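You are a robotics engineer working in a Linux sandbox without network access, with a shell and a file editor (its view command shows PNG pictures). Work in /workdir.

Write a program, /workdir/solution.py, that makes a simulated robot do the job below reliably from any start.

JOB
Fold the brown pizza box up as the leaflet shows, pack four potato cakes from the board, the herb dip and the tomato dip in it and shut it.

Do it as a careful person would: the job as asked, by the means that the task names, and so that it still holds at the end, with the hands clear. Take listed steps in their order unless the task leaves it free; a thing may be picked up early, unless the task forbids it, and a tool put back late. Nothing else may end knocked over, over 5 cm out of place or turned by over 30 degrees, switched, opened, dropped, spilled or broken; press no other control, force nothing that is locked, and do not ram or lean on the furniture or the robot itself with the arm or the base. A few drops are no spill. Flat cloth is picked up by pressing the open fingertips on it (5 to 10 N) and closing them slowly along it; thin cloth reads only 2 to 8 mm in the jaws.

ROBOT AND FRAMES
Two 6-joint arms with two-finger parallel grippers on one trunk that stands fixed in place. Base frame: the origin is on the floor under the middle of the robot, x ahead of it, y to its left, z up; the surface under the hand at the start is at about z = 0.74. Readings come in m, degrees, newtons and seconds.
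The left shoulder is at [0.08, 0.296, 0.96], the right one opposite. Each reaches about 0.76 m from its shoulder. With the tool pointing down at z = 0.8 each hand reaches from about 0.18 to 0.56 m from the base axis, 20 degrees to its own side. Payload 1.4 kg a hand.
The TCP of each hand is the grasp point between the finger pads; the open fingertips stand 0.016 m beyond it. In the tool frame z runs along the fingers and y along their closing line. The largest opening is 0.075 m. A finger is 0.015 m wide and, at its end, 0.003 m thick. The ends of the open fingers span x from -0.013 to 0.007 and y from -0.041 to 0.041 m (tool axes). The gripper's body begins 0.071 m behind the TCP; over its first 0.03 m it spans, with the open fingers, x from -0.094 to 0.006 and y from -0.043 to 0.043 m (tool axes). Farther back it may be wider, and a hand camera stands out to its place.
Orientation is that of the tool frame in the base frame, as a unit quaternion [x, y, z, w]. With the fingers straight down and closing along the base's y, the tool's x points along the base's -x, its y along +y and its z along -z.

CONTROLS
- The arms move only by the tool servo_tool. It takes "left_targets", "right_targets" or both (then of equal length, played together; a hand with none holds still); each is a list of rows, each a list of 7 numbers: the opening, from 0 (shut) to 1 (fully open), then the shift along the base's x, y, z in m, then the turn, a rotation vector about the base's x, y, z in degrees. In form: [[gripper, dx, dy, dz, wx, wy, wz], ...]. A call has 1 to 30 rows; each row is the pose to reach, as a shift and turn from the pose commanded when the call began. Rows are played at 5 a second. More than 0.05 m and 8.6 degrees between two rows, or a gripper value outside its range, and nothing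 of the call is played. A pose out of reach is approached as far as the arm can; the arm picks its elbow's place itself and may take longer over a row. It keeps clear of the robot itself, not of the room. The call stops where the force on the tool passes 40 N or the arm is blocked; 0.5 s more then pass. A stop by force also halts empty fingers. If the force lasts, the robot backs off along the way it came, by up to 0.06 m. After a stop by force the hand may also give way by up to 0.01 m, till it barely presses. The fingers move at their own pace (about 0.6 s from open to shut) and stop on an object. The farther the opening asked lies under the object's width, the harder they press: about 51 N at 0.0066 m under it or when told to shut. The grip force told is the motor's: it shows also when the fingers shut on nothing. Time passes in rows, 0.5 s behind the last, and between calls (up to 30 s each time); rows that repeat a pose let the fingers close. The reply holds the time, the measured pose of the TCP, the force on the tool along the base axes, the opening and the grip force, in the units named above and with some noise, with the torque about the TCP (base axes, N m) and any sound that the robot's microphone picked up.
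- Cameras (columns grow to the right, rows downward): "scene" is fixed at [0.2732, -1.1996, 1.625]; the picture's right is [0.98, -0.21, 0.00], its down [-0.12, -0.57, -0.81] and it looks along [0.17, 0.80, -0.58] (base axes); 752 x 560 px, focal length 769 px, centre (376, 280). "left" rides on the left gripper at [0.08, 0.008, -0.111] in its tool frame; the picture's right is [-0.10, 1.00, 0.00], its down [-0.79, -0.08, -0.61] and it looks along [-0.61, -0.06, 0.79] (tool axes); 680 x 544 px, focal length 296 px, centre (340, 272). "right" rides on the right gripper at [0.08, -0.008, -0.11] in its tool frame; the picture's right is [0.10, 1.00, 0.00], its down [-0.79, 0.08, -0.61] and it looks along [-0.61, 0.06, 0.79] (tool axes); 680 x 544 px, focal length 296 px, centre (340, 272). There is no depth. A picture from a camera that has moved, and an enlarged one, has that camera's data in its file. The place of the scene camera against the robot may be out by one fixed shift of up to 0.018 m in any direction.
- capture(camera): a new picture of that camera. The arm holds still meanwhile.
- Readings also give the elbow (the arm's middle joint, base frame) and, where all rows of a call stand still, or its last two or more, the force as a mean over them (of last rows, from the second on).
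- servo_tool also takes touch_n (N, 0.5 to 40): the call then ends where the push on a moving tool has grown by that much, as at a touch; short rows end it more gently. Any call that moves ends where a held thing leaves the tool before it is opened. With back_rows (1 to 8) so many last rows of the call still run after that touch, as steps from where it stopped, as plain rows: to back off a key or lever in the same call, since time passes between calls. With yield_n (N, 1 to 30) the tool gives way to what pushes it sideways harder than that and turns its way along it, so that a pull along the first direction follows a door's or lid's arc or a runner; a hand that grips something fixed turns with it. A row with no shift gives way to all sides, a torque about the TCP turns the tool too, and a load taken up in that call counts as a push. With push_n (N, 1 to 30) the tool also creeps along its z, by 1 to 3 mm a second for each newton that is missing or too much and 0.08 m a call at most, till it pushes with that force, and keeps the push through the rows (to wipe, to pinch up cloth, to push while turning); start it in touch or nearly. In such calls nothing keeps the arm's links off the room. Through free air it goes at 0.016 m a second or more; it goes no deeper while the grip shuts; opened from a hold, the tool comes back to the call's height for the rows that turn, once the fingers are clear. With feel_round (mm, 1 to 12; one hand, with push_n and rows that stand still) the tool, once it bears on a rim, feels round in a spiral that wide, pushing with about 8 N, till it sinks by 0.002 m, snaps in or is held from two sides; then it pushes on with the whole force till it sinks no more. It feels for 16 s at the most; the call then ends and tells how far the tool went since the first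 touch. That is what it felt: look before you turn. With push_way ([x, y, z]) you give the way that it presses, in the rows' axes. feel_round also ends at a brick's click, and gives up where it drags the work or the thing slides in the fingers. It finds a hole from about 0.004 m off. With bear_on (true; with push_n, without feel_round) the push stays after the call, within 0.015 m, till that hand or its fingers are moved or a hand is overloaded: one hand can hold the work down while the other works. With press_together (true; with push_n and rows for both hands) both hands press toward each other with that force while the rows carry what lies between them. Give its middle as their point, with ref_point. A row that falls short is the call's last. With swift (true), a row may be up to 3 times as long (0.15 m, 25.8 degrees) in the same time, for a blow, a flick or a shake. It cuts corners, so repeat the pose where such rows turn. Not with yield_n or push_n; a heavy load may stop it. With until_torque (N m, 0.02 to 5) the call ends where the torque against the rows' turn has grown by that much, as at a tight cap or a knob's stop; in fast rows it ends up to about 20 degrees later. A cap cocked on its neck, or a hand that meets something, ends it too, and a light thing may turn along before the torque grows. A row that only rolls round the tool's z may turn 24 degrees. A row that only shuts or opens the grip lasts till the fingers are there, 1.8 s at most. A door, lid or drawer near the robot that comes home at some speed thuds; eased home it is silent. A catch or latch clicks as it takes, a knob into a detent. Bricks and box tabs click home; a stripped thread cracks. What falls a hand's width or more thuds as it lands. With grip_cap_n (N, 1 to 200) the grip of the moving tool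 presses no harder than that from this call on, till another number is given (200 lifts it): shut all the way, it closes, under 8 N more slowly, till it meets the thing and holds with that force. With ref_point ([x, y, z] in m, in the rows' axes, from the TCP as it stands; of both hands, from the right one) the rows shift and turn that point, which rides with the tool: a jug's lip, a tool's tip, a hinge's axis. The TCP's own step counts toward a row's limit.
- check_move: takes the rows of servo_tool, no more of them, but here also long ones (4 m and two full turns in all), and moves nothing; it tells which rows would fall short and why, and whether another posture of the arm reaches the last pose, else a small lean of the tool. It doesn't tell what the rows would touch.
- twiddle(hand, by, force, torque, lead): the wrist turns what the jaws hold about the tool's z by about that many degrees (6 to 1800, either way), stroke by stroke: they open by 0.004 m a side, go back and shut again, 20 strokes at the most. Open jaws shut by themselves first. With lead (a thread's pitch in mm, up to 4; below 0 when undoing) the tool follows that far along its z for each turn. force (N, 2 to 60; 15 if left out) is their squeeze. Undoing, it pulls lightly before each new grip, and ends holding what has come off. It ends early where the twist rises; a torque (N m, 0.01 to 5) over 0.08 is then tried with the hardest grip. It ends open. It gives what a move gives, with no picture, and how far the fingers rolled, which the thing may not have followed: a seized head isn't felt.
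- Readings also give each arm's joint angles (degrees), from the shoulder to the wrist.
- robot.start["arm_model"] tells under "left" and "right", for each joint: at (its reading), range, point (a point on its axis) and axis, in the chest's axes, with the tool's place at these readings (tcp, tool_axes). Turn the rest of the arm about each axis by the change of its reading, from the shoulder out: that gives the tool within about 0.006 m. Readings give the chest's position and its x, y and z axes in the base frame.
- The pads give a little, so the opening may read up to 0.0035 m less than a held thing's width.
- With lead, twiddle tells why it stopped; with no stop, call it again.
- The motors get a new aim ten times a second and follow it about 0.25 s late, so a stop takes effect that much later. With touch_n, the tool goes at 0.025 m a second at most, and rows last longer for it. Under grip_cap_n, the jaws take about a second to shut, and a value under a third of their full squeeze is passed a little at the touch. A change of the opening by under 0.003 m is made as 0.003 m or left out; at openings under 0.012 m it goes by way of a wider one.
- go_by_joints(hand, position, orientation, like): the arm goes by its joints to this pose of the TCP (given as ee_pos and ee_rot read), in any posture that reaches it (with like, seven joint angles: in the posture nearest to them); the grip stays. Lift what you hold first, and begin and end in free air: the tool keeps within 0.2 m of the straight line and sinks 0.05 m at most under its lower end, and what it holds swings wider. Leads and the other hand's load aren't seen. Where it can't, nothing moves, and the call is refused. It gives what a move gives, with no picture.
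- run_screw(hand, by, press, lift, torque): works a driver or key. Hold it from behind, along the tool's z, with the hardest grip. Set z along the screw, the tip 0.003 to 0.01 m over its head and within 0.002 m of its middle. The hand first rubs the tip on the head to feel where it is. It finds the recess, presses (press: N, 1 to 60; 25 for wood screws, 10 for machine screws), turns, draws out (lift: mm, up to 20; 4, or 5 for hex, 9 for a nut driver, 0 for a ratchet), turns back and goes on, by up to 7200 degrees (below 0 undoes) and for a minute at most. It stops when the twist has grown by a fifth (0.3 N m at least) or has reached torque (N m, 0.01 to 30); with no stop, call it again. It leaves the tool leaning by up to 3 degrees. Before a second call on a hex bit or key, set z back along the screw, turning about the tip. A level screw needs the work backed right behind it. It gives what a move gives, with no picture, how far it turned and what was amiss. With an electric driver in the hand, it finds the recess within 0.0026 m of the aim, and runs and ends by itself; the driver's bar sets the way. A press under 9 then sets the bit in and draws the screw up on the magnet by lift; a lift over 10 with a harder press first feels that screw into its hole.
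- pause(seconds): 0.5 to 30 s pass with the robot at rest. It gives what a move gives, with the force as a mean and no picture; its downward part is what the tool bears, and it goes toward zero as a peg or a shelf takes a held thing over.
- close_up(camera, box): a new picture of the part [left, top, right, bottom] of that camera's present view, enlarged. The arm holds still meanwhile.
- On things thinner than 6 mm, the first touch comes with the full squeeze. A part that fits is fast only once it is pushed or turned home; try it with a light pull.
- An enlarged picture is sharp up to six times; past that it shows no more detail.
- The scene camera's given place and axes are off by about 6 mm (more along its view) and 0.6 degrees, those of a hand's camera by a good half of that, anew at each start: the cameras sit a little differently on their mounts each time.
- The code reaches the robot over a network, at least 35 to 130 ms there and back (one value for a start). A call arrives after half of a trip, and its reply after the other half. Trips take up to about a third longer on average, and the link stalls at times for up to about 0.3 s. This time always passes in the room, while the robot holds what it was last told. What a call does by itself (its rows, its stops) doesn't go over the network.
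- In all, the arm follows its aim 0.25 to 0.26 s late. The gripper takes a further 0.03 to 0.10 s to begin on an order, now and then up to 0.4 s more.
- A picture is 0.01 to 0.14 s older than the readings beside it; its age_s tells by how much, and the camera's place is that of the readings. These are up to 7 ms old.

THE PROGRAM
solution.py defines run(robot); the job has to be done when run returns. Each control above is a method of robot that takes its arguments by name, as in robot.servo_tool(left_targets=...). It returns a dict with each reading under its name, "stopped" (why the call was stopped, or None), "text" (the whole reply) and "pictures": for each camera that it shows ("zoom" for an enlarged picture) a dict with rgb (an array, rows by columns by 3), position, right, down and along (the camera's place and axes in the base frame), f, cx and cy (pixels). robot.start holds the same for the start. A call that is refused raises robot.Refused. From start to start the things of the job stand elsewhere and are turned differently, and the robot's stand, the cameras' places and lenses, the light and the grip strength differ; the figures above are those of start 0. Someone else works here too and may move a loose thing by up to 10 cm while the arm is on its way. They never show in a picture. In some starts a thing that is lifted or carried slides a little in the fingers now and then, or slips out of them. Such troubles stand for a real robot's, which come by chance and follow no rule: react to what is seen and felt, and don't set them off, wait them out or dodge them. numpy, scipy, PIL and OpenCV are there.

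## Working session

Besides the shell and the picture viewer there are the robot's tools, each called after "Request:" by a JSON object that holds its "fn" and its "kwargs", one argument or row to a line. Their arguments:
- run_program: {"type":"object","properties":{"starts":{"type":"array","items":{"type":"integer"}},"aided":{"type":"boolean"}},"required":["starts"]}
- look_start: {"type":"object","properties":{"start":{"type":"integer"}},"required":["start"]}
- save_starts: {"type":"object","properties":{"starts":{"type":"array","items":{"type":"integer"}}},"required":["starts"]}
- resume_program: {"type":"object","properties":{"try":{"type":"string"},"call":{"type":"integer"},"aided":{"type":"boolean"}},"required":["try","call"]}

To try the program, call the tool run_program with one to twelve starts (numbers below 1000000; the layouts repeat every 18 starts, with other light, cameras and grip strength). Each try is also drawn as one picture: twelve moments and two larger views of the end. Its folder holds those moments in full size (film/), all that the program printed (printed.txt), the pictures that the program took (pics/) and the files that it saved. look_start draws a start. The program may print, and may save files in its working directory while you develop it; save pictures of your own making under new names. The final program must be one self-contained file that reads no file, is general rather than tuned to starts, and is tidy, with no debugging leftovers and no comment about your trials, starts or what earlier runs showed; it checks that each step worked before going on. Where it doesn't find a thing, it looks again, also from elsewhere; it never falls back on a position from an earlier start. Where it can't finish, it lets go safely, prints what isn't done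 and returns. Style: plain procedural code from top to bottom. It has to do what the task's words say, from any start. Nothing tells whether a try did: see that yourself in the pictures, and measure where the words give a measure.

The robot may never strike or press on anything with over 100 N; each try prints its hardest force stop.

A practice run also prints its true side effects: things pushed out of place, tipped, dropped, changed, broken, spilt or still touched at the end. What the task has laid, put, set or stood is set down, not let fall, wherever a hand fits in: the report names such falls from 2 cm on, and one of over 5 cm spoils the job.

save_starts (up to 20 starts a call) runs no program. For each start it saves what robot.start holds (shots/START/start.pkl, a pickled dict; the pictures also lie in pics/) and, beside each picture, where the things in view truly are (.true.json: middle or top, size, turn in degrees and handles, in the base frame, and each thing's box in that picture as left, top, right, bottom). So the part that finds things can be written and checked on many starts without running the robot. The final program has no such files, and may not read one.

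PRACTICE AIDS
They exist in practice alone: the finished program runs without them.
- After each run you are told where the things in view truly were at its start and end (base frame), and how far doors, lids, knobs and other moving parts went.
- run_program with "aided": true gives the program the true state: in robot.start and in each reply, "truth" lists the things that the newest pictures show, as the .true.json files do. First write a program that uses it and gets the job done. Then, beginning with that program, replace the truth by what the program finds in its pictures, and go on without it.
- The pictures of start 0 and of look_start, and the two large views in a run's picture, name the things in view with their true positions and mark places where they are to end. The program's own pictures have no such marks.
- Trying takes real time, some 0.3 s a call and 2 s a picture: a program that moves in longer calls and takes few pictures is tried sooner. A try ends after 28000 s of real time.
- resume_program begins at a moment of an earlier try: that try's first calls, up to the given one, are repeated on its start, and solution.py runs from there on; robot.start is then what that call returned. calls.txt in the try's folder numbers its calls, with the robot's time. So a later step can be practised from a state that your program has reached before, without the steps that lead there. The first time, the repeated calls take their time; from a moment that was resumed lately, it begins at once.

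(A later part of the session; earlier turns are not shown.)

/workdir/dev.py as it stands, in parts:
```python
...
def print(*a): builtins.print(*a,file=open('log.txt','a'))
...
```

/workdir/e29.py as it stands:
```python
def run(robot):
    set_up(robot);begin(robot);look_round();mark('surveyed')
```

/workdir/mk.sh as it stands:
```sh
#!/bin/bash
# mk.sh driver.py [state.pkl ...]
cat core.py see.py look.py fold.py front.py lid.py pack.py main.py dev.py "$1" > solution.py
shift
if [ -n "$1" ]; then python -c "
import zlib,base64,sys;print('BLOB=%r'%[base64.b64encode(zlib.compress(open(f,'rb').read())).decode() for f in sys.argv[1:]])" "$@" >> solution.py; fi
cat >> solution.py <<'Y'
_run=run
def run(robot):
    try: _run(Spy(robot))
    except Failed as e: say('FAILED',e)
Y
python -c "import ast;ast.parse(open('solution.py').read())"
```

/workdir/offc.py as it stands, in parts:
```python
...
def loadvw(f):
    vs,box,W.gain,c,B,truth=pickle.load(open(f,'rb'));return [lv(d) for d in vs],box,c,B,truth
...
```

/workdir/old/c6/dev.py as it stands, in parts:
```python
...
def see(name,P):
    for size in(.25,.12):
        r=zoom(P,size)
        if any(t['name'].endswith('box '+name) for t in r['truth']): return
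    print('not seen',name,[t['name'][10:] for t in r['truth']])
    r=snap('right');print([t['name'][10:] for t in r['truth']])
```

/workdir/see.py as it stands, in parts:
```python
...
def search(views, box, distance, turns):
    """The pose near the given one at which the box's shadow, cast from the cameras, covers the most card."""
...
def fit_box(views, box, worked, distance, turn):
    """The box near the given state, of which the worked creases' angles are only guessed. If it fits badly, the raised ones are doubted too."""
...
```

View /tmp/a.png

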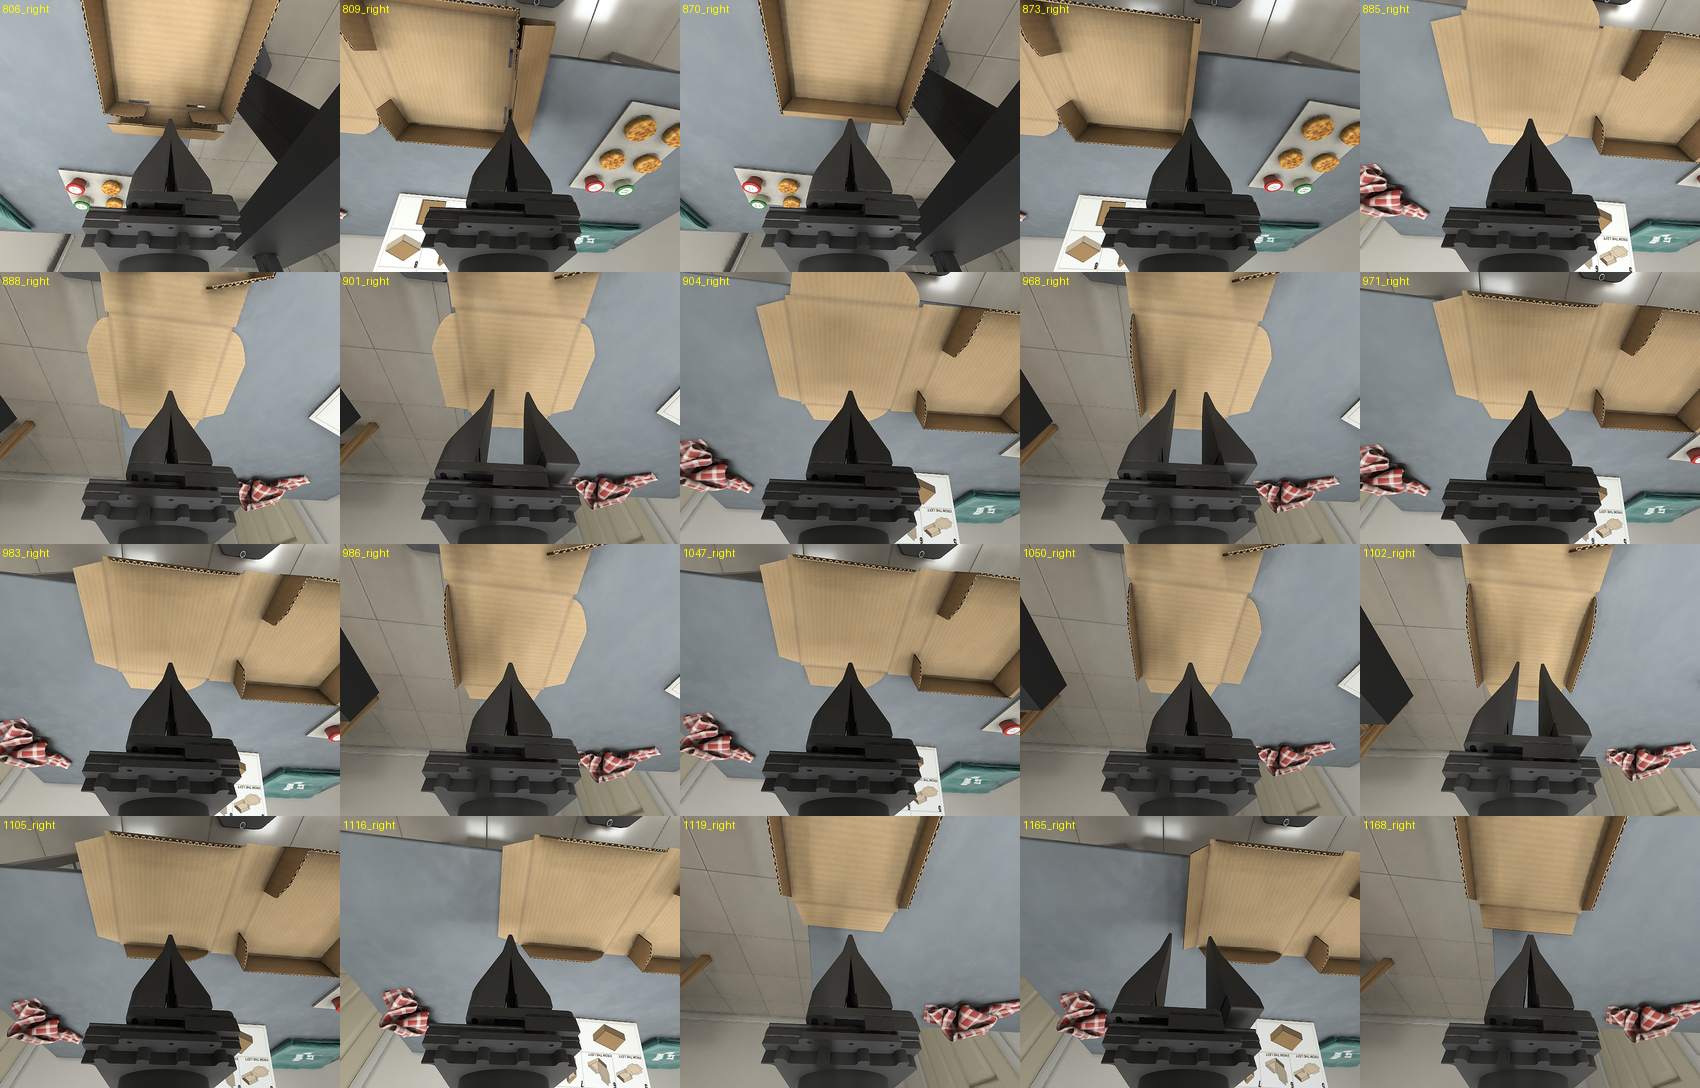

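```bash
cd /workdir && cat > t31.py <<'E'
import glob,pickle,re
exec(open('offc.py').read())
E=['far back ear','near back ear'];R=[]
for d in sorted(glob.glob('runs/139_*')+glob.glob('runs/135_*')+glob.glob('runs/130_*')+glob.glob('runs/126_*')):
    L=open(d+'/log.txt').read().split('\n')
    k=[i for i,l in enumerate(L) if l.startswith('MARK wings')]
    if not k: continue
    m=next((re.search(r'see(\d+)',l) for l in L[k[0]:k[0]+3] if ' see' in l),None)
    if not m: continue
    V,box,c,B,tr=loadvw(f'{d}/vw{m[1]}.pkl')
    if V[0].camera!='right': continue
    T={t['name'][16:]:t.get('now') for t in tr}
    r=fit_box(V,box,E,.04,9)
    R.append([r.box.angle[n] for n in E])
    print(d[5:],int(r.sure),[round(r.box.angle[n]) for n in E],T.get('left back ear'),T.get('right back ear'),f'{len(r.hits)}/{len(r.tried)}')
print(np.percentile(R,[0,10,50,100],axis=0).T)
E
python t31.py; grep -h -oE " (fbe|nbe)=[0-9]+" runs/1[23]*/log.txt | sort | uniq -c | tr '\n' ' '; ./mk.sh e29.py
```

```text
126_start18 1 [83, 68] 85.8 87.3 396/422
126_start19 1 [82, 90] 85.4 86.5 422/465
126_start24 1 [79, 74] 85.5 86.7 383/429
126_start26 1 [74, 65] 85.7 86.8 422/477
126_start27 1 [88, 81] 84.8 87.0 383/432
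126_start29 1 [86, 84] 84.0 87.5 405/478
126_start31 1 [85, 86] 85.4 85.7 386/435
126_start35 1 [86, 76] 86.6 87.8 420/469
130_start38 1 [89, 89] 86.2 86.8 447/493
130_start40 1 [83, 72] 85.5 87.5 383/451
130_start43 1 [81, 85] 84.8 87.8 353/378
130_start45 1 [88, 72] 86.0 86.2 363/395
130_start46 1 [86, 93] 85.9 87.3 380/446
130_start47 1 [85, 92] 82.9 87.4 405/464
130_start48 1 [86, 73] 85.7 86.9 418/494
130_start50 1 [78, 68] 85.4 86.4 355/416
130_start52 1 [67, 83] 85.5 87.1 439/495
130_start53 1 [87, 82] 85.2 86.2 402/429
135_start54 1 [94, 76] 85.5 86.2 388/419
135_start55 1 [81, 78] 84.6 86.3 417/478
135_start57 1 [86, 82] 85.9 86.0 379/410
135_start58 1 [81, 94] 85.1 87.0 406/469
135_start59 1 [85, 92] 86.4 87.5 384/420
135_start62 1 [83, 70] 85.9 87.4 394/449
135_start63 1 [89, 39] 85.3 86.7 368/413
135_start74 1 [87, 87] 86.5 87.4 423/478
139_start74 1 [86, 88] 86.2 86.9 414/474
139_start78 1 [85, 85] 84.7 85.7 337/373
139_start81 1 [83, 88] 85.8 87.8 332/375
139_start82 1 [86, 88] 85.9 86.8 376/435
139_start83 1 [81, 77] 85.2 86.8 354/392
139_start86 1 [85, 85] 78.7 85.1 332/380
139_start88 1 [78, 64] 84.0 87.7 368/424
139_start92 1 [89, 63] 84.7 87.3 419/470
139_start94 1 [80, 75] 86.4 87.6 353/422
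139_start98 1 [83, 86] 85.3 86.8 435/504
[[67.332 78.785 85.089 93.719]
 [38.858 66.777 81.935 94.298]]
      1  fbe=73       1  fbe=77       3  fbe=78       7  fbe=79      12  fbe=80      14  fbe=81       5  fbe=82       1  fbe=83       1  nbe=78       1  nbe=79       2  nbe=80       6  nbe=81      12  nbe=82      11  nbe=83       6  nbe=84       5  nbe=85 
```

Request:
{"fn": "run_program", "kwargs": {
  "starts": [152],
  "aided": true
}}

```text
start 152: the program ran to its end; ended at 104 s after 79 calls; force stops 0; side effects: none; picture: runs/163_start152/film.png
truly, at the start (base frame, m): brown pizza box middle [0.493, -0.147, 0.741], turned -161.0 degrees; potato cake middle [0.434, 0.154, 0.758], turned 156.0 degrees; brown pizza box inside top [0.493, -0.149, 0.743], turned -161.0 degrees; potato cake middle [0.524, 0.234, 0.758], turned -134.0 degrees; potato cake middle [0.522, 0.148, 0.758], turned -64.0 degrees; potato cake middle [0.438, 0.24, 0.758], turned 86.0 degrees; herb dip middle [0.615, 0.229, 0.761], turned -94.0 degrees; tomato dip middle [0.61, 0.143, 0.761], turned -94.0 degrees; brown pizza box right front ear middle [0.336, -0.066, 0.741], turned to -0.0 degrees (shut 90.0, open 0.0); brown pizza box right side middle [0.377, -0.187, 0.741], turned to 0.0 degrees (shut 90.0, open 0.0); brown pizza box front wall middle [0.452, -0.027, 0.741], turned to -0.0 degrees (shut 90.0, open 0.0); brown pizza box wall top middle [0.442, 0.001, 0.741], turned to -0.0 degrees (shut 90.0, open 0.0); brown pizza box inner wall middle [0.433, 0.027, 0.741], turned to 0.0 degrees (shut 90.0, open 0.0); board middle [0.525, 0.191, 0.744], turned -94.0 degrees; brown pizza box right back ear middle [0.418, -0.307, 0.741], turned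 to 0.0 degrees (shut 90.0, open 0.0); brown pizza box left front ear middle [0.567, 0.013, 0.741], turned to -0.0 degrees (shut 90.0, open 0.0)
truly, at the end (base frame, m): brown pizza box middle [0.493, -0.147, 0.741], turned -161.0 degrees; potato cake middle [0.434, 0.154, 0.758], turned 156.0 degrees; potato cake middle [0.524, 0.234, 0.758], turned -134.0 degrees; potato cake middle [0.522, 0.148, 0.758], turned -64.0 degrees; potato cake middle [0.438, 0.24, 0.758], turned 86.0 degrees; herb dip middle [0.615, 0.229, 0.761], turned -94.0 degrees; tomato dip middle [0.61, 0.143, 0.761], turned -94.0 degrees; board middle [0.525, 0.191, 0.744], turned -94.0 degrees; brown pizza box inner wall middle [0.433, 0.027, 0.741], turned to 0.0 degrees (shut 90.0, open 0.0); brown pizza box wall top middle [0.442, 0.001, 0.741], turned to -0.0 degrees (shut 90.0, open 0.0); brown pizza box left front ear middle [0.567, 0.013, 0.741], turned to -0.0 degrees (shut 90.0, open 0.0); brown pizza box front wall middle [0.452, -0.027, 0.741], turned to -0.0 degrees (shut 90.0, open 0.0); brown pizza box right front ear middle [0.336, -0.066, 0.741], turned to -0.0 degrees (shut 90.0, open 0.0); brown pizza box right lid wing middle [0.468, -0.423, 0.741], turned to 0.0 degrees (shut 90.0, open 0.0); brown pizza box left side middle [0.608, -0.108, 0.741], turned to 0.0 degrees (shut 90.0, open 0.0); brown pizza box right back ear middle [0.418, -0.307, 0.741], turned to 0.0 degrees (shut 90.0, open 0.0)
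truly, parts that move: brown pizza box right front ear turns from 90 (shut) to 0 (open) degrees: -0 at the start, -0 to -0 on the way, -0 at the end; brown pizza box right side turns from 90 (shut) to 0 (open) degrees: 0 at the start, 0 to 0 on the way, 0 at the end; brown pizza box front wall turns from 90 (shut) to 0 (open) degrees: -0 at the start, -0 to -0 on the way, -0 at the end; brown pizza box wall top turns from 90 (shut) to 0 (open) degrees: -0 at the start, -0 to -0 on the way, -0 at the end; brown pizza box inner wall turns from 90 (shut) to 0 (open) degrees: 0 at the start, 0 to 0 on the way, 0 at the end; brown pizza box right back ear turns from 90 (shut) to 0 (open) degrees: 0 at the start, 0 to 0 on the way, 0 at the end; brown pizza box left front ear turns from 90 (shut) to 0 (open) degrees: -0 at the start, -0 to -0 on the way, -0 at the end; brown pizza box back wall turns from 90 (shut) to 0 (open) degrees: -0 at the start, -0 to -0 on the way, -0 at the end
surveyed 79;
```

```bash
cd /workdir && ./final.sh; ls runs/163_start152/*.pkl; cat runs/163_start152/log.txt
```

```text
unused top: []
1628 lines, longest 150
DUPLICATES []
runs/163_start152/st79.pkl
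cal l [-0.7  0.4  0.3  1.  -0.7  0.2] [ 4. -0.  0.] [ 0.2 -0.4] [-6.1 -0.4  6.1] 19 1.7
cal r [ 0.4  0.4  0.5 -2.3  0.9  3.2] [-4. -0.  4.] [ 0.2 -0.2] [ 1.1 -0.9  0.9] 19 1.7
edge 0.332
stock 3 c-73,-385:96 c-153,-351:94 c-123,-271:87 c-42,-306:86 h-236,-318:83 t-203,-239:73
MARK surveyed 79 103
```

```bash
cd /workdir && cmp solution.py old/final_v3.py && echo same && wc -l solution.py && grep -n "^def " solution.py | head -150
```

```text
same
1628 solution.py
37:def unit(v):
42:def heading(v):
46:def wrap(angle):
50:def rot(axis, deg):
56:def rotvec(R):
60:def lean(towards, deg):
64:def tool(z, y):
70:def tip(opening=0, finger=0):
77:def weight_levers(p, R, axes, points):
81:def forward(model, q, droop=True):
94:def inverse(model, p, R, q, steps=40, slack=0):
106:def corrected(model, errors):
114:def read_pose(h):
118:def read_joints(h):
122:def true_pose(h):
126:def fingertip(h, finger=0):
131:def width(h):
135:def gripping(h):
143:def adopt(h):
150:def regain(h):
160:def set_up(robot):
175:def way(at=None, R=None, g=None, push=None, lever=0, ref=None, n=1, step=.025, turn=5):
180:def between(p0, R0, p1, R1, n):
185:def row_count(p0, R0, p1, R1, step, turn):
189:def plan(h, ways):
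206:def command(h, row):
217:def play(h, planned, holding=False, **options):
251:def allowed(h, rows):
260:def move(h, *ways, **options):
267:def trim(h, gain=1):
273:def solve(h, point, R, ref=None):
282:def easier(h, point, R):
289:def room(h, point, R, ref=None):
296:def travel_rows(h, point, R, g=None, ref=None):
311:def travel(h, point, R, g=None, ref=None):
321:def both_halves(half):
325:def mirrored(outline, sx=-1, sy=1):
355:def outline_samples():
375:def new_box(x, y, yaw, angles=None):
379:def panel_frames(box):
388:def panel_corners(box):
401:def camera_pose(view, model, mount):
407:def project(view, points):
412:def fill(shape, polygons):
419:def sample(image, pixels):
423:def picture_pose(picture):
427:def take_view(camera):
444:def from_above(view, image, z=TABLE, xs=MAP_X, ys=MAP_Y):
449:def table_colour(views):
458:def develop(view):
473:def search(views, box, distance, turns):
493:def silhouette(view, box):
497:def find_edges(view, box, reach):
527:def fit(views, box, camera_spread, box_spread, reaches):
558:def reshaped(box, angles):
562:def scan_angle(views, box, name):
569:def fit_box(views, box, worked, distance, turn):
596:def table_edge(views):
603:def find_food(view, floor, least_steep=.6):
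624:def merge_food(found):
634:def camera_from_blank(view, box):
642:def calibrate(views, box):
690:def posture(bearing, tilt, roll):
694:def on_box(x, y, z=0):
698:def upright(h, point, roll=0, easy=.44):
704:def rise(h, height):
714:def park(h):
720:def look_down(h, spot, facing, height=.13):
730:def observe(y=0, worked=(), h='right', far=False, other_shapes=()):
750:def survey():
776:def reach_over(h, point, R, opening, ref=None, height=.085):
783:def make_way():
793:def let_go():
804:def try_to(step, *args):
815:def radius(h, point):
819:def drag(start, end, press=8):
834:def swing(goal):
844:def carry(goal):
855:def place_box(x, y, along=0, slack=.015):
880:def hand_turn(out, roll, slant, tilt):
885:def best_roll(h, point, out, tilts):
889:def stance(name):
903:def lift_stroke(s, dip, most, inside=.012, press=20):
930:def straddle(s, inside, angle):
943:def fold_over(s, inside, goal):
971:def turn_over(s, goal=147):
988:def x_for(name, overhang=0):
993:def raise_flap(name, y, goal, least):
1017:def bend_ear(name, goal=166):
1036:def fold_ear(name, y):
1061:def hold_down(h, spot, press):
1067:def front_pose(point, tilt, w=0, push=(0, 0), x=.055, slant=22):
1074:def along_and_off(angle):
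1080:def roll_pose(wall, curl, reach, tilt, spare, gap=0, press=0):
1088:def scoop_front():
1114:def stand_front(wall):
1129:def roll_front():
1148:def press_anew():
1157:def press_home():
1165:def find_rim(x):
1176:def press_rim(x):
1198:def raise_front(x, y):
1210:def latch_front(x, y):
1236:def pull_lid():
1255:def behind_lid(y, z, tilt, ahead=0, down=0):
1263:def sweep(*path):
1267:def get_behind_lid():
1278:def lift_lid():
1290:def raise_lid(x, y):
1300:def fork(y, z, tilt, w, ahead=0, up=0):
1306:def pinch_front():
1316:def close_lid():
1336:def press_lid():
1343:def shut_lid():
1368:def packing_place():
1378:def in_box(point):
1382:def is_inside(point):
1386:def wall_gap(point):
1391:def food_in(view, least_steep=.6):
1395:def slot_of(item):
1400:def take_stock():
1414:def slant_for(point):
1419:def over(point, height, bearing, slant, **more):
1425:def holds(item):
1429:def ways_in(item):
1444:def free_bearing(item, slant):
1453:def lower_round(item, bearing, slant):
1466:def pick(item, bearing, slant):
1489:def low_way(item, point, bearing):
1499:def bring(item, *ways):
1505:def set_down(item, point, bearing, slant, beyond=0):
1515:def transfer(item, slot):
1539:def pack():
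1562:def clear_of_food(y, distance):
1567:def fold_sides():
1575:def fold_ears():
1580:def fold_front():
1586:def fold_lid():
1594:def look_round():
1605:def carry_out(step):
1615:def run(robot):
```

```bash
cd /workdir && sed -n 770,1366p solution.py
```

```text
            return
    raise Failed('the flat box is not found')


# ---------------------------------------------------------------- moving the box about

def reach_over(h, point, R, opening, ref=None, height=.085):
    a = W.arm[h]
    if np.linalg.norm(a.p - point) > .1 or a.R[:, 1] @ R[:, 1] < .8:
        rise(h, min(.1, point[2] + height - TABLE))
        travel(h, point + UP * height, R, opening / .075, ref)


def make_way():
    """Take the right hand aside, by whichever way is free, if it is close to the left one."""
    a = W.arm['right']
    for shift in ((.03, -.13, .01), (.04, -.04, .04), (0, -.13, .06), (-.03, -.13, .01), (0, 0, .08), (0, -.13, 0)):
        if np.linalg.norm(a.p - W.arm['left'].p) < .19:
            with suppress(Hitch):
                rise('right', .08)
                move('right', way(a.p + a.R @ tip() + shift))


def let_go():
    """Open and lift the hands; the left opens wide while the front wall is loose, since that springs after the fingers."""
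    for h in HANDS[::-1] * 3:
        with suppress(Hitch):
            if W.arm[h].p[2] < TABLE + .11:
                trim(h, 0)
                move(h, way(g=min(1, width(h) / .075 + (.3 if W.latched or h == 'right' else 1)), push=0 * UP, n=4))
                rise(h, .12)
        make_way()


def try_to(step, *args):
    """Carry out a step; after a hitch, free the hands so that it can be tried anew."""
    try:
        step(*args)
        return True
    except Hitch as hitch:
        print(f'Hitch in {step.__name__}: {hitch}')
        let_go()
        return False


def radius(h, point):
    return np.linalg.norm((point - W.arm[h].foot)[:2])


def drag(start, end, press=8):
    """Press the shut fingertips on the card and draw it along."""
    h = min(HANDS, key=lambda h: max(radius(h, start), radius(h, end)) + .08 * (h == 'left'))
    park(HANDS[h == 'left'])
    R = upright(h, max(start, end, key=lambda p: radius(h, p)))
    reach_over(h, start, R, 0)
    move(h, way(start + UP * .015, R, 0), way(n=1), way(start + UP * .003, n=2), way(push=-press * UP, n=3))
    landed = fingertip(h)
    move(h, way(end + UP * .003, push=-press * UP + .4 * press * unit(end - start), step=.012), way(n=2))
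    end = end + (end - start - fingertip(h) + landed) * [1, 1, 0]
    move(h, way(end + UP * .003, n=2), way(n=2), way(push=0 * UP, n=3), way(end + UP * .08))
    if h == 'left':
        park(h)


def swing(goal):
    """Turn the flat blank by drawing the end that is farther off to its place; the other end stays about where it is."""
    def path(spot):
        return on_box(*spot), goal.c + goal.B @ [*spot, 0]

    front, lid = (abs(np.subtract(*path((0, y)))[0]) for y in (-.15, .35))
    spots = [(.075, -.13), (0, -.13), (-.075, -.13)] if front > lid else [(.115, .3), (.06, .372), (0, .372), (-.06, .372), (-.115, .3)]
    drag(*next((p for p in map(path, spots) if min(p[0][0], p[1][0]) > max(W.edge + .02, .28)), path(spots[-1])))


def carry(goal):
    """Take the box by its near side and slide it to the goal."""
    h, grip = 'right', np.array([.0965 + .03 / np.tan(np.radians(W.box.angle['near side'])), .02, .03])
    start, end = on_box(*grip), goal.c + goal.B @ grip
    R = max((easier(h, start, hand_turn(W.box.B[:, 0], 1, slant, 0)) for slant in (0, 25, -25)), key=lambda R: min(2, room(h, start, R)))
    reach_over(h, start, R, .05, height=.06)
    move(h, way(start + UP * .04, R, .6), way(start), way(n=1), way(g=0, n=6), grip_cap_n=35)
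    move(h, way(start + UP * .004), way(end + UP * .004, goal.B @ W.box.B.T @ R, step=.015, turn=4), way(end, n=2))
    move(h, way(g=.5, n=3), way(end + UP * .05))


def place_box(x, y, along=0, slack=.015):
    park('left')
    for attempt in range(9):
        askew = wrap(181 - W.box.yaw)
        goal, square = new_box(x, y, W.box.yaw + np.clip(askew, -50, 50)), abs(askew) < 4
        if square and np.linalg.norm(goal.c - W.box.c) < slack + .002 * attempt:
            return
        if W.box.angle['near side'] > 70:
            try_to(carry, goal)
        elif square:
            try_to(drag, on_box(0, .06), on_box(0, .06) + goal.c - W.box.c)
        else:
            try_to(swing, goal)
        W.box = new_box(*goal.c[:2], goal.yaw, W.box.angle) if square or W.box.angle['near side'] > 70 else W.box
        observe(along, far=not square)
    raise Failed('the box cannot be brought to its working place')


# ---------------------------------------------------------------- creasing flaps

# Where along its crease a flap is worked, its length, and the hand's tilt for lifting it and for folding it over.
FLAPS = {'inner wall': (0, .0502, 48, 0), 'near side': (.04, .0511, 42, 33), 'far side': (.04, .0511, 55, 38),
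         'near wing': (.25, .04, 42, 33), 'far wing': (.25, .04, 48, 38), 'flap': (0, .041, 48, 38)}


def hand_turn(out, roll, slant, tilt):
    """The hand astride a crease: closing across it, slanted along it, tilted about it with the fingers pointing out."""
    return rot(np.cross(out, UP), tilt) @ tool(-UP, roll * out) @ rot([0, 1, 0], -slant)


def best_roll(h, point, out, tilts):
    return max((1, -1), key=lambda roll: min(room(h, point, hand_turn(out, roll, 0, tilt)) for tilt in tilts))


def stance(name):
    """How the right hand stands to a flap, tilting no farther than the arm allows."""
    _, pivot, out, _ = PANELS[name]
    along, length, tilt, steep = FLAPS[name]
    crease, out = on_box(pivot[0], pivot[1] + along), W.box.B @ [*out, 0]
    roll = best_roll('right', crease, out, (0, 25))
    if name == 'flap':
        crease = crease + hand_turn(out, roll, 0, 0)[:, 0] * .04
    most = lambda wish, inside: next((t for t in range(wish, 20, -2) if room('right', crease - out * inside, hand_turn(out, roll, 0, t)) > 4), 20)
    radial = unit((crease - W.arm['right'].foot) * [1, 1, 0]) @ out
    return Bag(crease=crease, out=out, roll=roll, length=length, angle=max(0, W.box.angle[name]), tilt=most(tilt, .012), steep=most(steep, .06),
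               radial=radial, inward=-out * (1 - .3 * max(radial, 0)))


def lift_stroke(s, dip, most, inside=.012, press=20):
    """One fingertip holds the card down inside the crease; the other catches the flap's edge, and the hand rocks back, bending it so far at most."""
    h, tilt, height = 'right', s.tilt, s.length * np.sin(np.radians(s.angle))
    narrowest = max(0, inside * np.cos(np.radians(tilt)) + s.length * np.cos(np.radians(most - tilt)))

    def pose(tilt, w=None, **k):
        b = np.radians(max(tilt, 0))
        t = b + np.arcsin(min(1, (height + inside * np.sin(b)) / s.length))
        w = w or inside * np.cos(b) + s.length * np.cos(t - b)
        return way(s.crease + s.out * (shift - inside) + UP * .003, hand_turn(s.out, s.roll, 0, tilt), ref=tip(w / .075, -s.roll), **k)

    shift = .002 * s.radial
    opening = min(.075, inside + s.length * np.cos(np.radians(s.angle)) + .012)
    start = pose(-dip, opening)
    reach_over(h, start.at, start.R, opening, start.ref)
    move(h, way(start.at + UP * .01, start.R, opening / .075, ref=start.ref), way(n=3), pose(-dip, opening, n=2),
         way(push=-press * UP, n=5), way(n=1),
         pose(-dip, g=narrowest / .075, push=-press * UP + 3 * s.inward, lever=s.out * opening / 2, n=3), way(n=3), grip_cap_n=12)
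    move(h, *[pose(b, push=-np.interp(b, (24, 42), (press, 13)) * UP + np.interp(b, (24, 42), (3, 1)) * s.inward)
              for b in np.arange(0, tilt + 1, 3)], way(n=1))
    p, R = true_pose(h)
    shift = (p + R @ tip(width(h) / .075, -s.roll) - s.crease) @ s.out + inside - .002
    end = pose(-dip, opening)
    move(h, pose(tilt, opening, g=opening / .075, push=-4 * UP, n=4), way(end.at + UP * .012, push=0 * UP, ref=end.ref, n=2),
         way(end.at + UP * .02, end.R, ref=end.ref))


def straddle(s, inside, angle):
    """Tilt and opening of a hand whose inner fingertip stands inside the crease while its outer finger holds the flap at this angle."""
    t = np.radians(angle)
    if angle < 90 + s.steep:
        b = np.radians(np.interp(angle, (55, 80 + s.steep), (3, s.steep)))
        span = (inside + s.length * np.cos(t)) * np.cos(b) + (s.length * np.sin(t) - .003) * np.sin(b) + .0015 * np.sin(t - b)
        return np.degrees(b), min(.075, span)
    b = np.radians(s.steep)
    r = np.interp(angle, (90 + s.steep, 170), (inside * np.sin(b) + .003 * np.cos(b), min(s.length - .009, inside - .01)))
    across, up = inside + r * np.cos(t) + .0015 * np.sin(t), r * np.sin(t) - .0015 * np.cos(t) - .003
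    return np.degrees(np.arctan2(up, across)), np.hypot(across, up)


def fold_over(s, inside, goal):
    """With one fingertip pressed on the card inside the crease, draw the raised flap over to the goal and let it spring back."""
    def pose(tilt, w, lift=0, drawn=0, **k):
        point = s.crease + s.out * (shift - inside - drawn) + UP * (.003 + .003 * np.sin(np.radians(tilt)) + lift)
        return way(point, hand_turn(s.out, s.roll, 0, tilt), w / .075, ref=tip(w / .075, -s.roll), **k)

    h, shift, press = 'right', .005 * s.radial, 15 + 3 * max(s.radial, 0)
    start = pose(3, .075, .06)
    reach_over(h, start.at, start.R, .075, start.ref, .03)
    move(h, start, way(n=4), grip_cap_n=30)
    for attempt in range(3):
        move(h, pose(3, .075, .008), way(n=2), pose(3, .075, n=2), pose(3, .075, push=-press * UP, n=4), way(n=1))
        p, R = true_pose(h)
        landed = (s.crease - p - R @ tip(1, -s.roll)) @ s.out
        if abs(landed - inside) < .003 or attempt == 2:
            break
        move(h, pose(3, .075, push=0 * UP, n=3), pose(3, .075, .01))
        shift += landed - inside
    drawn = lambda a: np.interp(a, (90, 150), (0, .006 * (s.radial < .5)))
    bent = lambda a: pose(*straddle(s, landed, a), drawn=drawn(a),
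                          push=-press * UP + np.interp(a, (s.angle, 110, 145, 170), (1.5, 4, 4, 2)) * s.inward, turn=6.5)
    easing = [pose(*straddle(s, landed, a), drawn=drawn(goal), push=-np.interp(a, (90, goal), (8, press)) * UP, turn=6.5)
              for a in np.linspace(goal, 90, 7)[1:]]
    move(h, *map(bent, np.arange(85, min(s.angle, 84), -5)[::-1]))
    move(h, *map(bent, np.linspace(85, goal, 11)[1:]), way(n=14), *easing)
    move(h, pose(5, .075, drawn=drawn(goal), push=-5 * UP, n=2), pose(3, .075, .005, drawn(goal), push=0 * UP, n=2), pose(3, .075, .07, drawn(goal)))


def turn_over(s, goal=147):
    """Pinch the raised flap from above, turn it far over about its crease, hold it there and bring it back to square."""
    def pose(angle, shift=0, **k):
        a = np.radians(angle)
        return way(s.crease + UP * HALF + .014 * (s.out * np.cos(a) + UP * np.sin(a)) + shift, hand_turn(s.out, s.roll, 0, angle - 90), **k)

    h, leaning = 'right', s.length * np.cos(np.radians(s.angle))
    start = pose(90, s.out * leaning / 2)
    reach_over(h, start.at, start.R, leaning + .03, height=.06)
    move(h, way(start.at + UP * .05, start.R, (leaning + .03) / .075), start, way(n=2),
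         way(g=.15, n=3), pose(90, g=0, n=3), way(push=-2 * UP, n=2), grip_cap_n=40)
    move(h, *[pose(a, push=-5 * UP) for a in np.linspace(90, goal, 13)], way(n=12))
    move(h, way(n=30))
    move(h, *[pose(a, push=0 * UP) for a in np.linspace(goal, 90, 13)], way(g=.4, n=3), way(pose(90).at + UP * .06))
    W.box.angle.update({'far front ear': -13, 'far back ear': -13})  # the floor has splayed them


def x_for(name, overhang=0):
    """Where the box's middle has to be for this crease to be in easy reach, and to overhang the table by no more than so much."""
    return max(.385, W.edge + .055) if 'far' in name else max(.405, W.edge + .097 - overhang)


def raise_flap(name, y, goal, least):
    """Work a flap, with the box at this y, till it stays at the goal angle by itself."""
    is_side, along, folds, smooth = 'side' in name, {'inner wall': -.19, 'flap': .37}.get(name, .25 * ('wing' in name)), 0, True
    dips = [2.5, 4, 3.2, 5, 1.5]
    for attempt in range(16):
        if W.box.angle[name] >= goal or folds >= 3 and W.box.angle[name] >= least:
            return
        lifting = W.box.angle[name] < (40 if is_side else 55)
        place_box(x_for(name, 0 if lifting and name != 'flap' else .035), y, along, .015 if smooth else .006)
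        s = stance(name)
        if lifting:
            smooth = try_to(lift_stroke, s, dips[0], 103 if name == 'flap' else 180)
            W.box.angle[name] += 15
        else:
            inside = min(.057 if is_side else .052, .066 - s.length * np.cos(np.radians(s.angle)))
            smooth = try_to(turn_over, s) if name == 'far side' else try_to(fold_over, s, inside, (158 if is_side else 168) if inside > .037 else 137)
            W.box.angle[name], folds = goal, folds + 1
        observe(along, [name])
        if W.box.angle[name] < min(s.angle, 15) + 5:
            dips = dips[1:] + dips[:1]
    if W.box.angle[name] < least:
        raise Failed(f'the {name} does not stay up')


def bend_ear(name, goal=166):
    """Pinch the ear from above, swing it far in about its crease and bring it back to square."""
    h, side, end = 'right', (1 if 'near' in name else -1), (1 if 'back' in name else -1)
    B, begin, hinge = W.box.B, np.clip(W.box.angle[name], -20, 90), on_box(side * .0965, end * .0985, .036)
    leaning = B[:, 0] * side * .043 * np.cos(np.radians(W.box.angle[PANELS[name][0]]))

    def pose(turn, roll, shift=0, **k):
        Q = rot(UP * side * end, turn)
        return way(hinge + Q @ B @ [0, end * .043, 0] + shift, rot(UP * side * end, max(turn, 5)) @ tool(-UP, roll * B[:, 0]), turn=8, **k)

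    roll = max((1, -1), key=lambda r: min(room(h, pose(a, r).at, pose(a, r).R) for a in (begin, goal / 2, goal)))
    start = pose(begin, roll, leaning)
    reach_over(h, start.at, start.R, .045, start.ref, .05)
    move(h, way(start.at + UP * .04, start.R, .6), start, way(n=2), way(g=.1, n=2), pose(begin, roll, g=0, n=3), way(n=2), grip_cap_n=35)
    lever = lambda a: on_box(side * .0965, 0) - pose(a, roll).at
    move(h, *[pose(a, roll, push=-3.5 * UP, lever=lever(a)) for a in [*np.arange(goal, begin, -7.5)[::-1], *[goal] * 6]])
    move(h, *[pose(a, roll, push=0 * UP) for a in np.linspace(goal, 90, 11)[1:]], way(g=.3, n=3), way(pose(90, roll).at + UP * .05))


def fold_ear(name, y):
    side = PANELS[name][0]
    for attempt in range(6):
        if W.box.angle[name] > 70:
            return
        if W.box.angle[side] < 77 and all(W.box.angle[ear] < 30 for ear in NAMES if PANELS[ear][0] == side):
            raise_flap(side, y, 80.5, 74)
        place_box(x_for(name), y)
        try_to(bend_ear, name)
        W.box.angle[name] = 86
        observe(.11 if 'back' in name else -.11, [name])
    raise Failed(f'the {name} does not stay in')


# ---------------------------------------------------------------- the front wall

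FRONT, TABS = ['front wall', 'wall top', 'inner wall'], 2
STANDING, SPRUNG = dict(zip(FRONT, (90, 80, 100))), dict(zip(FRONT, (50, 25, 70)))
# Stages of the roll: the front wall's angle, the inner wall's angle to it, how far out on it the fingertip bears,
# the hand's tilt and the jaws' spare width.
ROLL = [(64, 30, .035, 50, .03), (78, 40, .032, 52, .025), (82, 60, .037, 52, .01), (84, 72, .037, 44, .006),
        (85, 84, .033, 36, .005), (85, 96, .032, 28, .004), (86, 108, .032, 20, .004), (87, 120, .035, 12, .004),
        (88, 132, .039, 6, .004), (89, 146, .04, 2, .003), (90, 160, .039, 0, .002)]


def hold_down(h, spot, press):
    R = easier(h, spot, hand_turn(W.box.B[:, 1] * (1 if h == 'left' else -1), 1, 0, 22))
    reach_over(h, spot, R, .002, height=.1)
    move(h, way(spot + UP * .015, R, 0), way(n=1), way(spot + UP * .003, n=2), way(push=-press * UP, n=4))


def front_pose(point, tilt, w=0, push=(0, 0), x=.055, slant=22):
    """The left hand with its inner fingertip at this point (outward, up) from the front crease."""
    out = -W.box.B[:, 1]
    return way(on_box(x, -.1015 - point[0], HALF + point[1]), hand_turn(out, 1, slant, -tilt), w / .075,
               push[0] * out + push[1] * UP, ref=tip(w / .075, -1), step=.012)


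def along_and_off(angle):
    """Directions (outward, up) along a panel that is raised so far, and away from its outer face."""
    a = np.radians(angle)
    return np.array([np.cos(a), np.sin(a)]), np.array([np.sin(a), -np.cos(a)])


def roll_pose(wall, curl, reach, tilt, spare, gap=0, press=0):
    """The left hand with its inner fingertip on the inner wall, or a gap off it, and the outer one behind the front wall."""
    (front, behind), (top, _), (inner, off) = map(along_and_off, wall + np.array([0, np.interp(curl, (0, 125, 180), (0, 22, 60)), curl]))
    point = .051 * front + .0069 * top + reach * inner + off * (HALF + .003 * max(0, np.cos(np.radians(tilt - wall - curl))))
    w = np.clip((HALF - point @ behind) / np.sin(np.radians(wall + tilt)) + spare, 0, .068)
    return front_pose(point + gap * off, tilt, w, press * (inner * .7 * (115 < curl < 150) - off))


def scoop_front():
    """While the right hand holds the box down, the left lifts the front wall by the inner wall, then gets under it and stands it up."""
    def pose(angle, press):
        along, off = along_and_off(angle)
        return front_pose(.04 * along + .004 * off, 45, push=-press * off)

    start, curl = front_pose((.122, .01), 42), W.box.angle['wall top'] + W.box.angle['inner wall']
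    hold_down('right', on_box(.035, .025), 15)
    reach_over('left', start.at, start.R, 0, start.ref, .08)
    move('left', start, way(n=2), front_pose((.09, .012), 42, push=(-1, .5)), grip_cap_n=40)
    if W.box.angle['front wall'] < 15:
        for wall in (12, 25, 38, 50):
            move('left', roll_pose(wall, max(48, curl + 18), .025, 45, -.1, press=3.5), way(n=1))
            trim('left', .6)
        trim('left', 0)
        move('left', roll_pose(25, curl, .03, 45, -.1), front_pose((.1, .03), 42), front_pose((.085, .006), 42))
    move('left', front_pose((.065, .005), 43, push=(-.5, 0)), way(n=1), front_pose((.04, .006), 45, push=(-1, 0)), way(n=1))
    if (fingertip('left') - on_box(0, -.1015)) @ W.box.B[:, 1] < -.049:
        raise Hitch('the fingers did not get under the front wall')
    for angle in (30, 50, 68, 80, 87, 87):
        move('left', pose(angle, 4), way(n=1))
        trim('left', .6)
    trim('left', 0)
    move('left', pose(65, 1), pose(45, 0), front_pose((.06, .03), 45), front_pose((.085, .05), 45), front_pose((.11, .11), 45))


def stand_front(wall):
    """Push the front wall upright with the outer finger, so that an inner wall that is curled already passes over the ears."""
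    def pose(angle, gap=0, back=0, press=0):
        tilt = np.interp(angle, (55, 85), (50, 40))
        (along, off), (across, behind) = along_and_off(angle), along_and_off(180 - tilt)
        return front_pose(.036 * along + (.002 + gap) * off + .075 * across + back * behind, tilt, .075, -press * off)

    start = pose(wall, .008, .05)
    reach_over('left', start.at, start.R, .075, start.ref, .04)
    move('left', start, way(n=2), pose(wall, .006), grip_cap_n=40)
    for angle in (65, 76, 85):
        move('left', pose(angle, press=3), way(n=1))
        trim('left', .6)


def roll_front():
    """The left hand rolls the inner wall over the ears and pinches it to the front wall; the right holds the box, then presses the rim."""
    wall, curl = W.box.angle['front wall'], min(88, W.box.angle['wall top'] + W.box.angle['inner wall'])
    stages = [(w, max(c, curl + 4), *rest) for w, c, *rest in ROLL if (c > 90 if curl > 65 else w > min(wall, 80))]
    hold_down('right', on_box(.035, .025), 15)
    if curl > 65:
        stand_front(wall)
    else:
        start = roll_pose(wall, curl, .036, 50, .04, .018)
        reach_over('left', start.at, start.R, start.g * .075, start.ref, .06)
        move('left', start, way(n=2), grip_cap_n=40)
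    for stage in stages:
        move('left', roll_pose(*stage, press=np.clip(1.5 + (stage[1] - curl) / 14, 0, 6)), way(n=1))
        if stage[1] < 150:
            trim('left', .6)
    trim('left', 0)
    press_home()


def press_anew():
    """Take hold of a front wall that stands already, to press it home."""
    above, astride = (front_pose((-.0235, up), 0, .04) for up in (.11, .028))
    hold_down('right', on_box(.035, .025), 15)
    reach_over('left', above.at, above.R, .04, above.ref, .01)
    move('left', above, way(n=2), astride, way(n=1))
    press_home()


def press_home():
    move('left', front_pose((-.003, .021), 0, 0, (0, -3)), way(n=16), grip_cap_n=35)
    if not .005 < width('left') < .02:
        raise Hitch('the inner wall is caught')
    find_rim(-.075)
    press_rim(-.075)


def find_rim(x):
    """Bring the right hand over the pinched wall and find its rim anew, as the box has given way a little."""
    h, inward = 'right', W.box.B[:, 1]
    R = max((tool(lean(-inward, 18), roll * W.box.B[:, 0]) for roll in (1, -1)), key=lambda R: R[:, 0] @ inward)
    move(h, way(push=0 * UP, n=3), way(W.arm[h].p + UP * .07))
    travel(h, on_box(x, -.085, .105), R, 0)
    pinched = reshaped(W.box, {**dict.fromkeys(NAMES[1:7], 88), **dict(zip(FRONT, (90, 60, 120)))})
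    found = fit([develop(take_view(h))], pinched, [.001, .003], np.r_[.008, .008, 3, [1.5] * 14], (20, 10, 5, 2.5))
    W.box = reshaped(found.box, W.box.angle)


def press_rim(x):
    """The right hand presses the tabs on the floor; the left, closing, slides them over their slots and, opening, lets them sink in."""
    h, spot, press = 'right', on_box(x, -.096, .058), 23
    move(h, way(spot + UP * .015), way(n=2))
    for attempt in range(4):
        move('left', way(g=.015 / .075, n=4))
        try:
            move(h, way(spot, n=2), way(push=-5 * UP, n=2), way(push=-press * UP, n=3), way(n=2))
            move('left', way(g=0, n=8), grip_cap_n=35)
            with suppress(Hitch):
                move(h, way(push=-(press + 3) * UP, n=2), way(n=1))
            move('left', way(g=.015 / .075, n=6))
            press += 2 if attempt else 3
        except Hitch:  # too hard a press stops the robot
            press -= 2
        move(h, way(push=0 * UP, n=5), way(spot + UP * .008))
        if W.clicks >= TABS:
            break
    make_way()
    move('left', way(g=1, n=6))


def raise_front(x, y):
    for attempt in range(6):
        if W.box.angle['front wall'] > 34 - 2 * attempt:
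            return
        place_box(x, y, -.1)
        try_to(scoop_front)
        W.box.angle['front wall'] = 45
        park('left')
        observe(-.13, FRONT[::2])
    raise Failed('the front wall does not stay up')


def latch_front(x, y):
    """Roll the inner wall in till the front wall stands by itself. Unless both tabs have clicked it may be only wedged, and is pressed anew."""
    repeats = 0
    for attempt in range(9):
        if W.box.angle['front wall'] < 82:
            W.clicks = repeats = 0
            place_box(x, y, -.1, .01)
            try_to(roll_front)
        elif W.clicks < TABS and repeats < 2:
            repeats += 1
            try_to(press_anew)
        else:
            W.box.angle.update({**dict.fromkeys(NAMES[1:7], 89), **STANDING})
            W.latched = True
            return
        W.box.angle.update(STANDING if W.clicks else SPRUNG)
        park('left')
        if W.clicks:
            observe(-.1, FRONT[:1])
        else:
            observe(-.1, FRONT, other_shapes=[STANDING])
    raise Failed('the front wall does not click home')


# ---------------------------------------------------------------- the lid

def pull_lid():
    """Pinch the lid's near wing and draw the lid up, far enough for its end to stay off the table."""
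    def pose(wall, lid, **k):
        a, t = np.radians([wall, wall + lid])
        point = on_box(.092, .1015 + .0535 * np.cos(a) + .075 * np.cos(t) - .02 * np.sin(t),
                       HALF + .0535 * np.sin(a) + .075 * np.sin(t) + .02 * np.cos(t))
        return way(point, rot(across, (wall + lid) * .65 - 15) @ R, **k)

    h, across = 'right', W.box.B[:, 0]
    R = easier(h, on_box(.092, .23, .02), tool(-UP, across))
    start = pose(W.box.angle['back wall'], W.box.angle['lid'])
    reach_over(h, start.at, start.R, .04, height=.08)
    move(h, way(start.at + UP * .04, start.R, .5), start, way(n=1), way(g=0, n=6), grip_cap_n=30)
    move(h, *[pose(a, min(a * .5, 8 + a * .22), push=rot(across, a) @ UP * np.interp(a, (0, 17, 60), (0, 2, 3.5)))
              for a in np.linspace(W.box.angle['back wall'], 42, 10)], way(n=3))
    move(h, *[pose(a, a * .2, push=0 * UP) for a in np.linspace(42, 21, 4)], way(g=.5, n=3), way(pose(21, 0).at + UP * .12))
    W.box.angle['back wall'] = 10


def behind_lid(y, z, tilt, ahead=0, down=0):
    """The right hand's shut fingertips at this place of the box's middle plane, pointing to its front and pushing ahead and down."""
    back, point = W.box.B[:, 1], on_box(0, y, z)
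    slant = 25 if tilt > 30 else np.interp(W.box.c[0], (.33, .37), (13, 25))
    turns = [rot(back, slant) @ hand_turn(-back, 1, 0, t) for t in range(tilt, 8, -2)]
    return way(point, next((R for R in turns if room('right', point, R) > 2), turns[-1]), 0, -ahead * back - down * UP, step=.012)


def sweep(*path):
    move('right', *[behind_lid(*stage) for stage in path], way(n=1))


def get_behind_lid():
    """Bring the right hand round the lid's end and push the lid up till the back wall is nearly upright."""
    a = np.radians(W.box.angle['back wall'])
    end, z = .1015 + .2455 * np.cos(a), np.clip(.2455 * np.sin(a) - .05, .024, .08)
    start = behind_lid(min(.42, end + .11), .19, 20)
    travel('right', start.at, start.R, 0)
    if W.box.angle['back wall'] < 65:
        sweep((end + .08, z + .03, 35), (end + .04, z, 50), (end - .02, z, 55), (max(.18, end - .07), .09, 55, 1))
    sweep((.17, .09, 55, 2))


def lift_lid():
    """While the left hand holds the box down, the right creases the back wall upright."""
    hold_down('left', on_box(0, 0), 10)
    if W.box.angle['back wall'] < 12:
        pull_lid()
        rise('right', .16)
    get_behind_lid()
    sweep((.12, .09, 55, 3), *[(.1, .09, 55, 3)] * 8)
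    sweep((.2, .1, 55), (.36, .1, 40), (.42, .16, 20))
    move('left', way(push=0 * UP, n=3), way(on_box(0, -.03, .11)))


def raise_lid(x, y):
    for attempt in range(3):
        place_box(x, y, .1, .008)
        try_to(lift_lid)
        observe(0, ['lid'], 'left')
        if W.box.angle['back wall'] > 20:
            return park('right')
    raise Failed('the back wall does not stay up')


def fork(y, z, tilt, w, ahead=0, up=0):
    """The left hand astride the front wall, its inner fingertip at this place of the box's middle plane."""
    slant = np.clip((radius('left', on_box(0, -.08)) - .44) / .004, 0, 25)
    return front_pose((-.1015 - y, z - HALF), tilt, w, (-ahead, up), 0, slant)


def pinch_front():
    """Take the front wall in the left hand, and set the box back by as much as shutting it will push it towards the board."""
    move('left', fork(-.078, .034, 0, .04), way(n=1), way(g=0, n=5), grip_cap_n=35)
    if not .006 < width('left') < .02:
        raise Hitch('the front wall is not between the fingers')
    a, before = W.arm['left'], fingertip('left')
    move('left', way(a.p + a.R @ tip() + W.box.B[:, 1] * .022, step=.006), way(n=2))
    W.box.c = W.box.c + (fingertip('left') - before) * [1, 1, 0]


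def close_lid():
    """The right hand brings the lid down; the left steadies the front wall, then leads the flap in behind it like a shoehorn."""
    half_shut = W.box.angle['lid'] > 25
    start = fork(-.15, .11, 30, .04) if half_shut else fork(-.078, .11, 0, .04)
    reach_over('left', start.at, start.R, .04, start.ref, .01)
    move('left', start, way(n=2))
    if half_shut:
        move('left', fork(-.103, .075, 45, .04))
    else:
        pinch_front()
    get_behind_lid()
    sweep((.15, .1, 55, 2), (.1, .11, 55, 2), (.068, .105, 50, 2, 1))
    move('left', *[fork(-.083, .037, 0, .03), fork(-.083, .044, 30, .035)] * (not half_shut), fork(-.083, .047, 55, .04), way(n=1))
    sweep((.035, .103, 40, 1, 1), (0, .094, 30, 0, 1))
    move('left', fork(-.085, .045, 42, .035, 1), way(n=1), fork(-.087, .043, 30, .035, 1), way(n=1), fork(-.0885, .042, 20, .035, 1), way(n=1))
    sweep((-.02, .094, 30, 0, 4), (-.02, .085, 30, 0, 7), (-.02, .075, 30, 0, 10))
    move('left', fork(-.103, .075, 20, .035, -1, 2), fork(-.15, .11, 30, .035))
    press_lid()


def press_lid():
    start = behind_lid(-.02, .075, 25)
    reach_over('right', start.at, start.R, 0, height=.06)
    sweep(*[(-.02, .056, 25, 0, 10)] * 6)
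    sweep((-.02, .056, 25), (-.02, .08, 25), (.05, .14, 35), (.2, .15, 35))


def shut_lid():
    closed = 0
    for attempt in range(5):
        if closed > 165:
            park('left')
        try_to(press_lid if closed > 165 else close_lid)
        observe(-.16, ['lid'], 'left')
        closed = W.box.angle['back wall'] + W.box.angle['lid']
        if closed > 175:
            return
    raise Failed('the lid does not stay shut')


# ---------------------------------------------------------------- packing

BOARD, FLOOR = TABLE + .008, TABLE + .003
ORDERED = {'cake': 4, 'herb dip': 1, 'tomato dip': 1}
# How far the jaws are asked to shut on a thing, how hard they may press it, and how high they carry it over a wall.
# A cake is soft enough for the opening alone to set the squeeze, which is gentler than any cap on the force.
CAKE, DIP = Bag(jaws=.0445, squeeze=200, hop=.078), Bag(jaws=.0415, squeeze=7, hop=.086)
HANDLING = {'cake': CAKE, 'herb dip': DIP, 'tomato dip': DIP}
# Places in the box, filled from the back to the front.
SLOTS = [(x, y) for y in (.056, .002, -.052) for x in (-.032, .04)]
```

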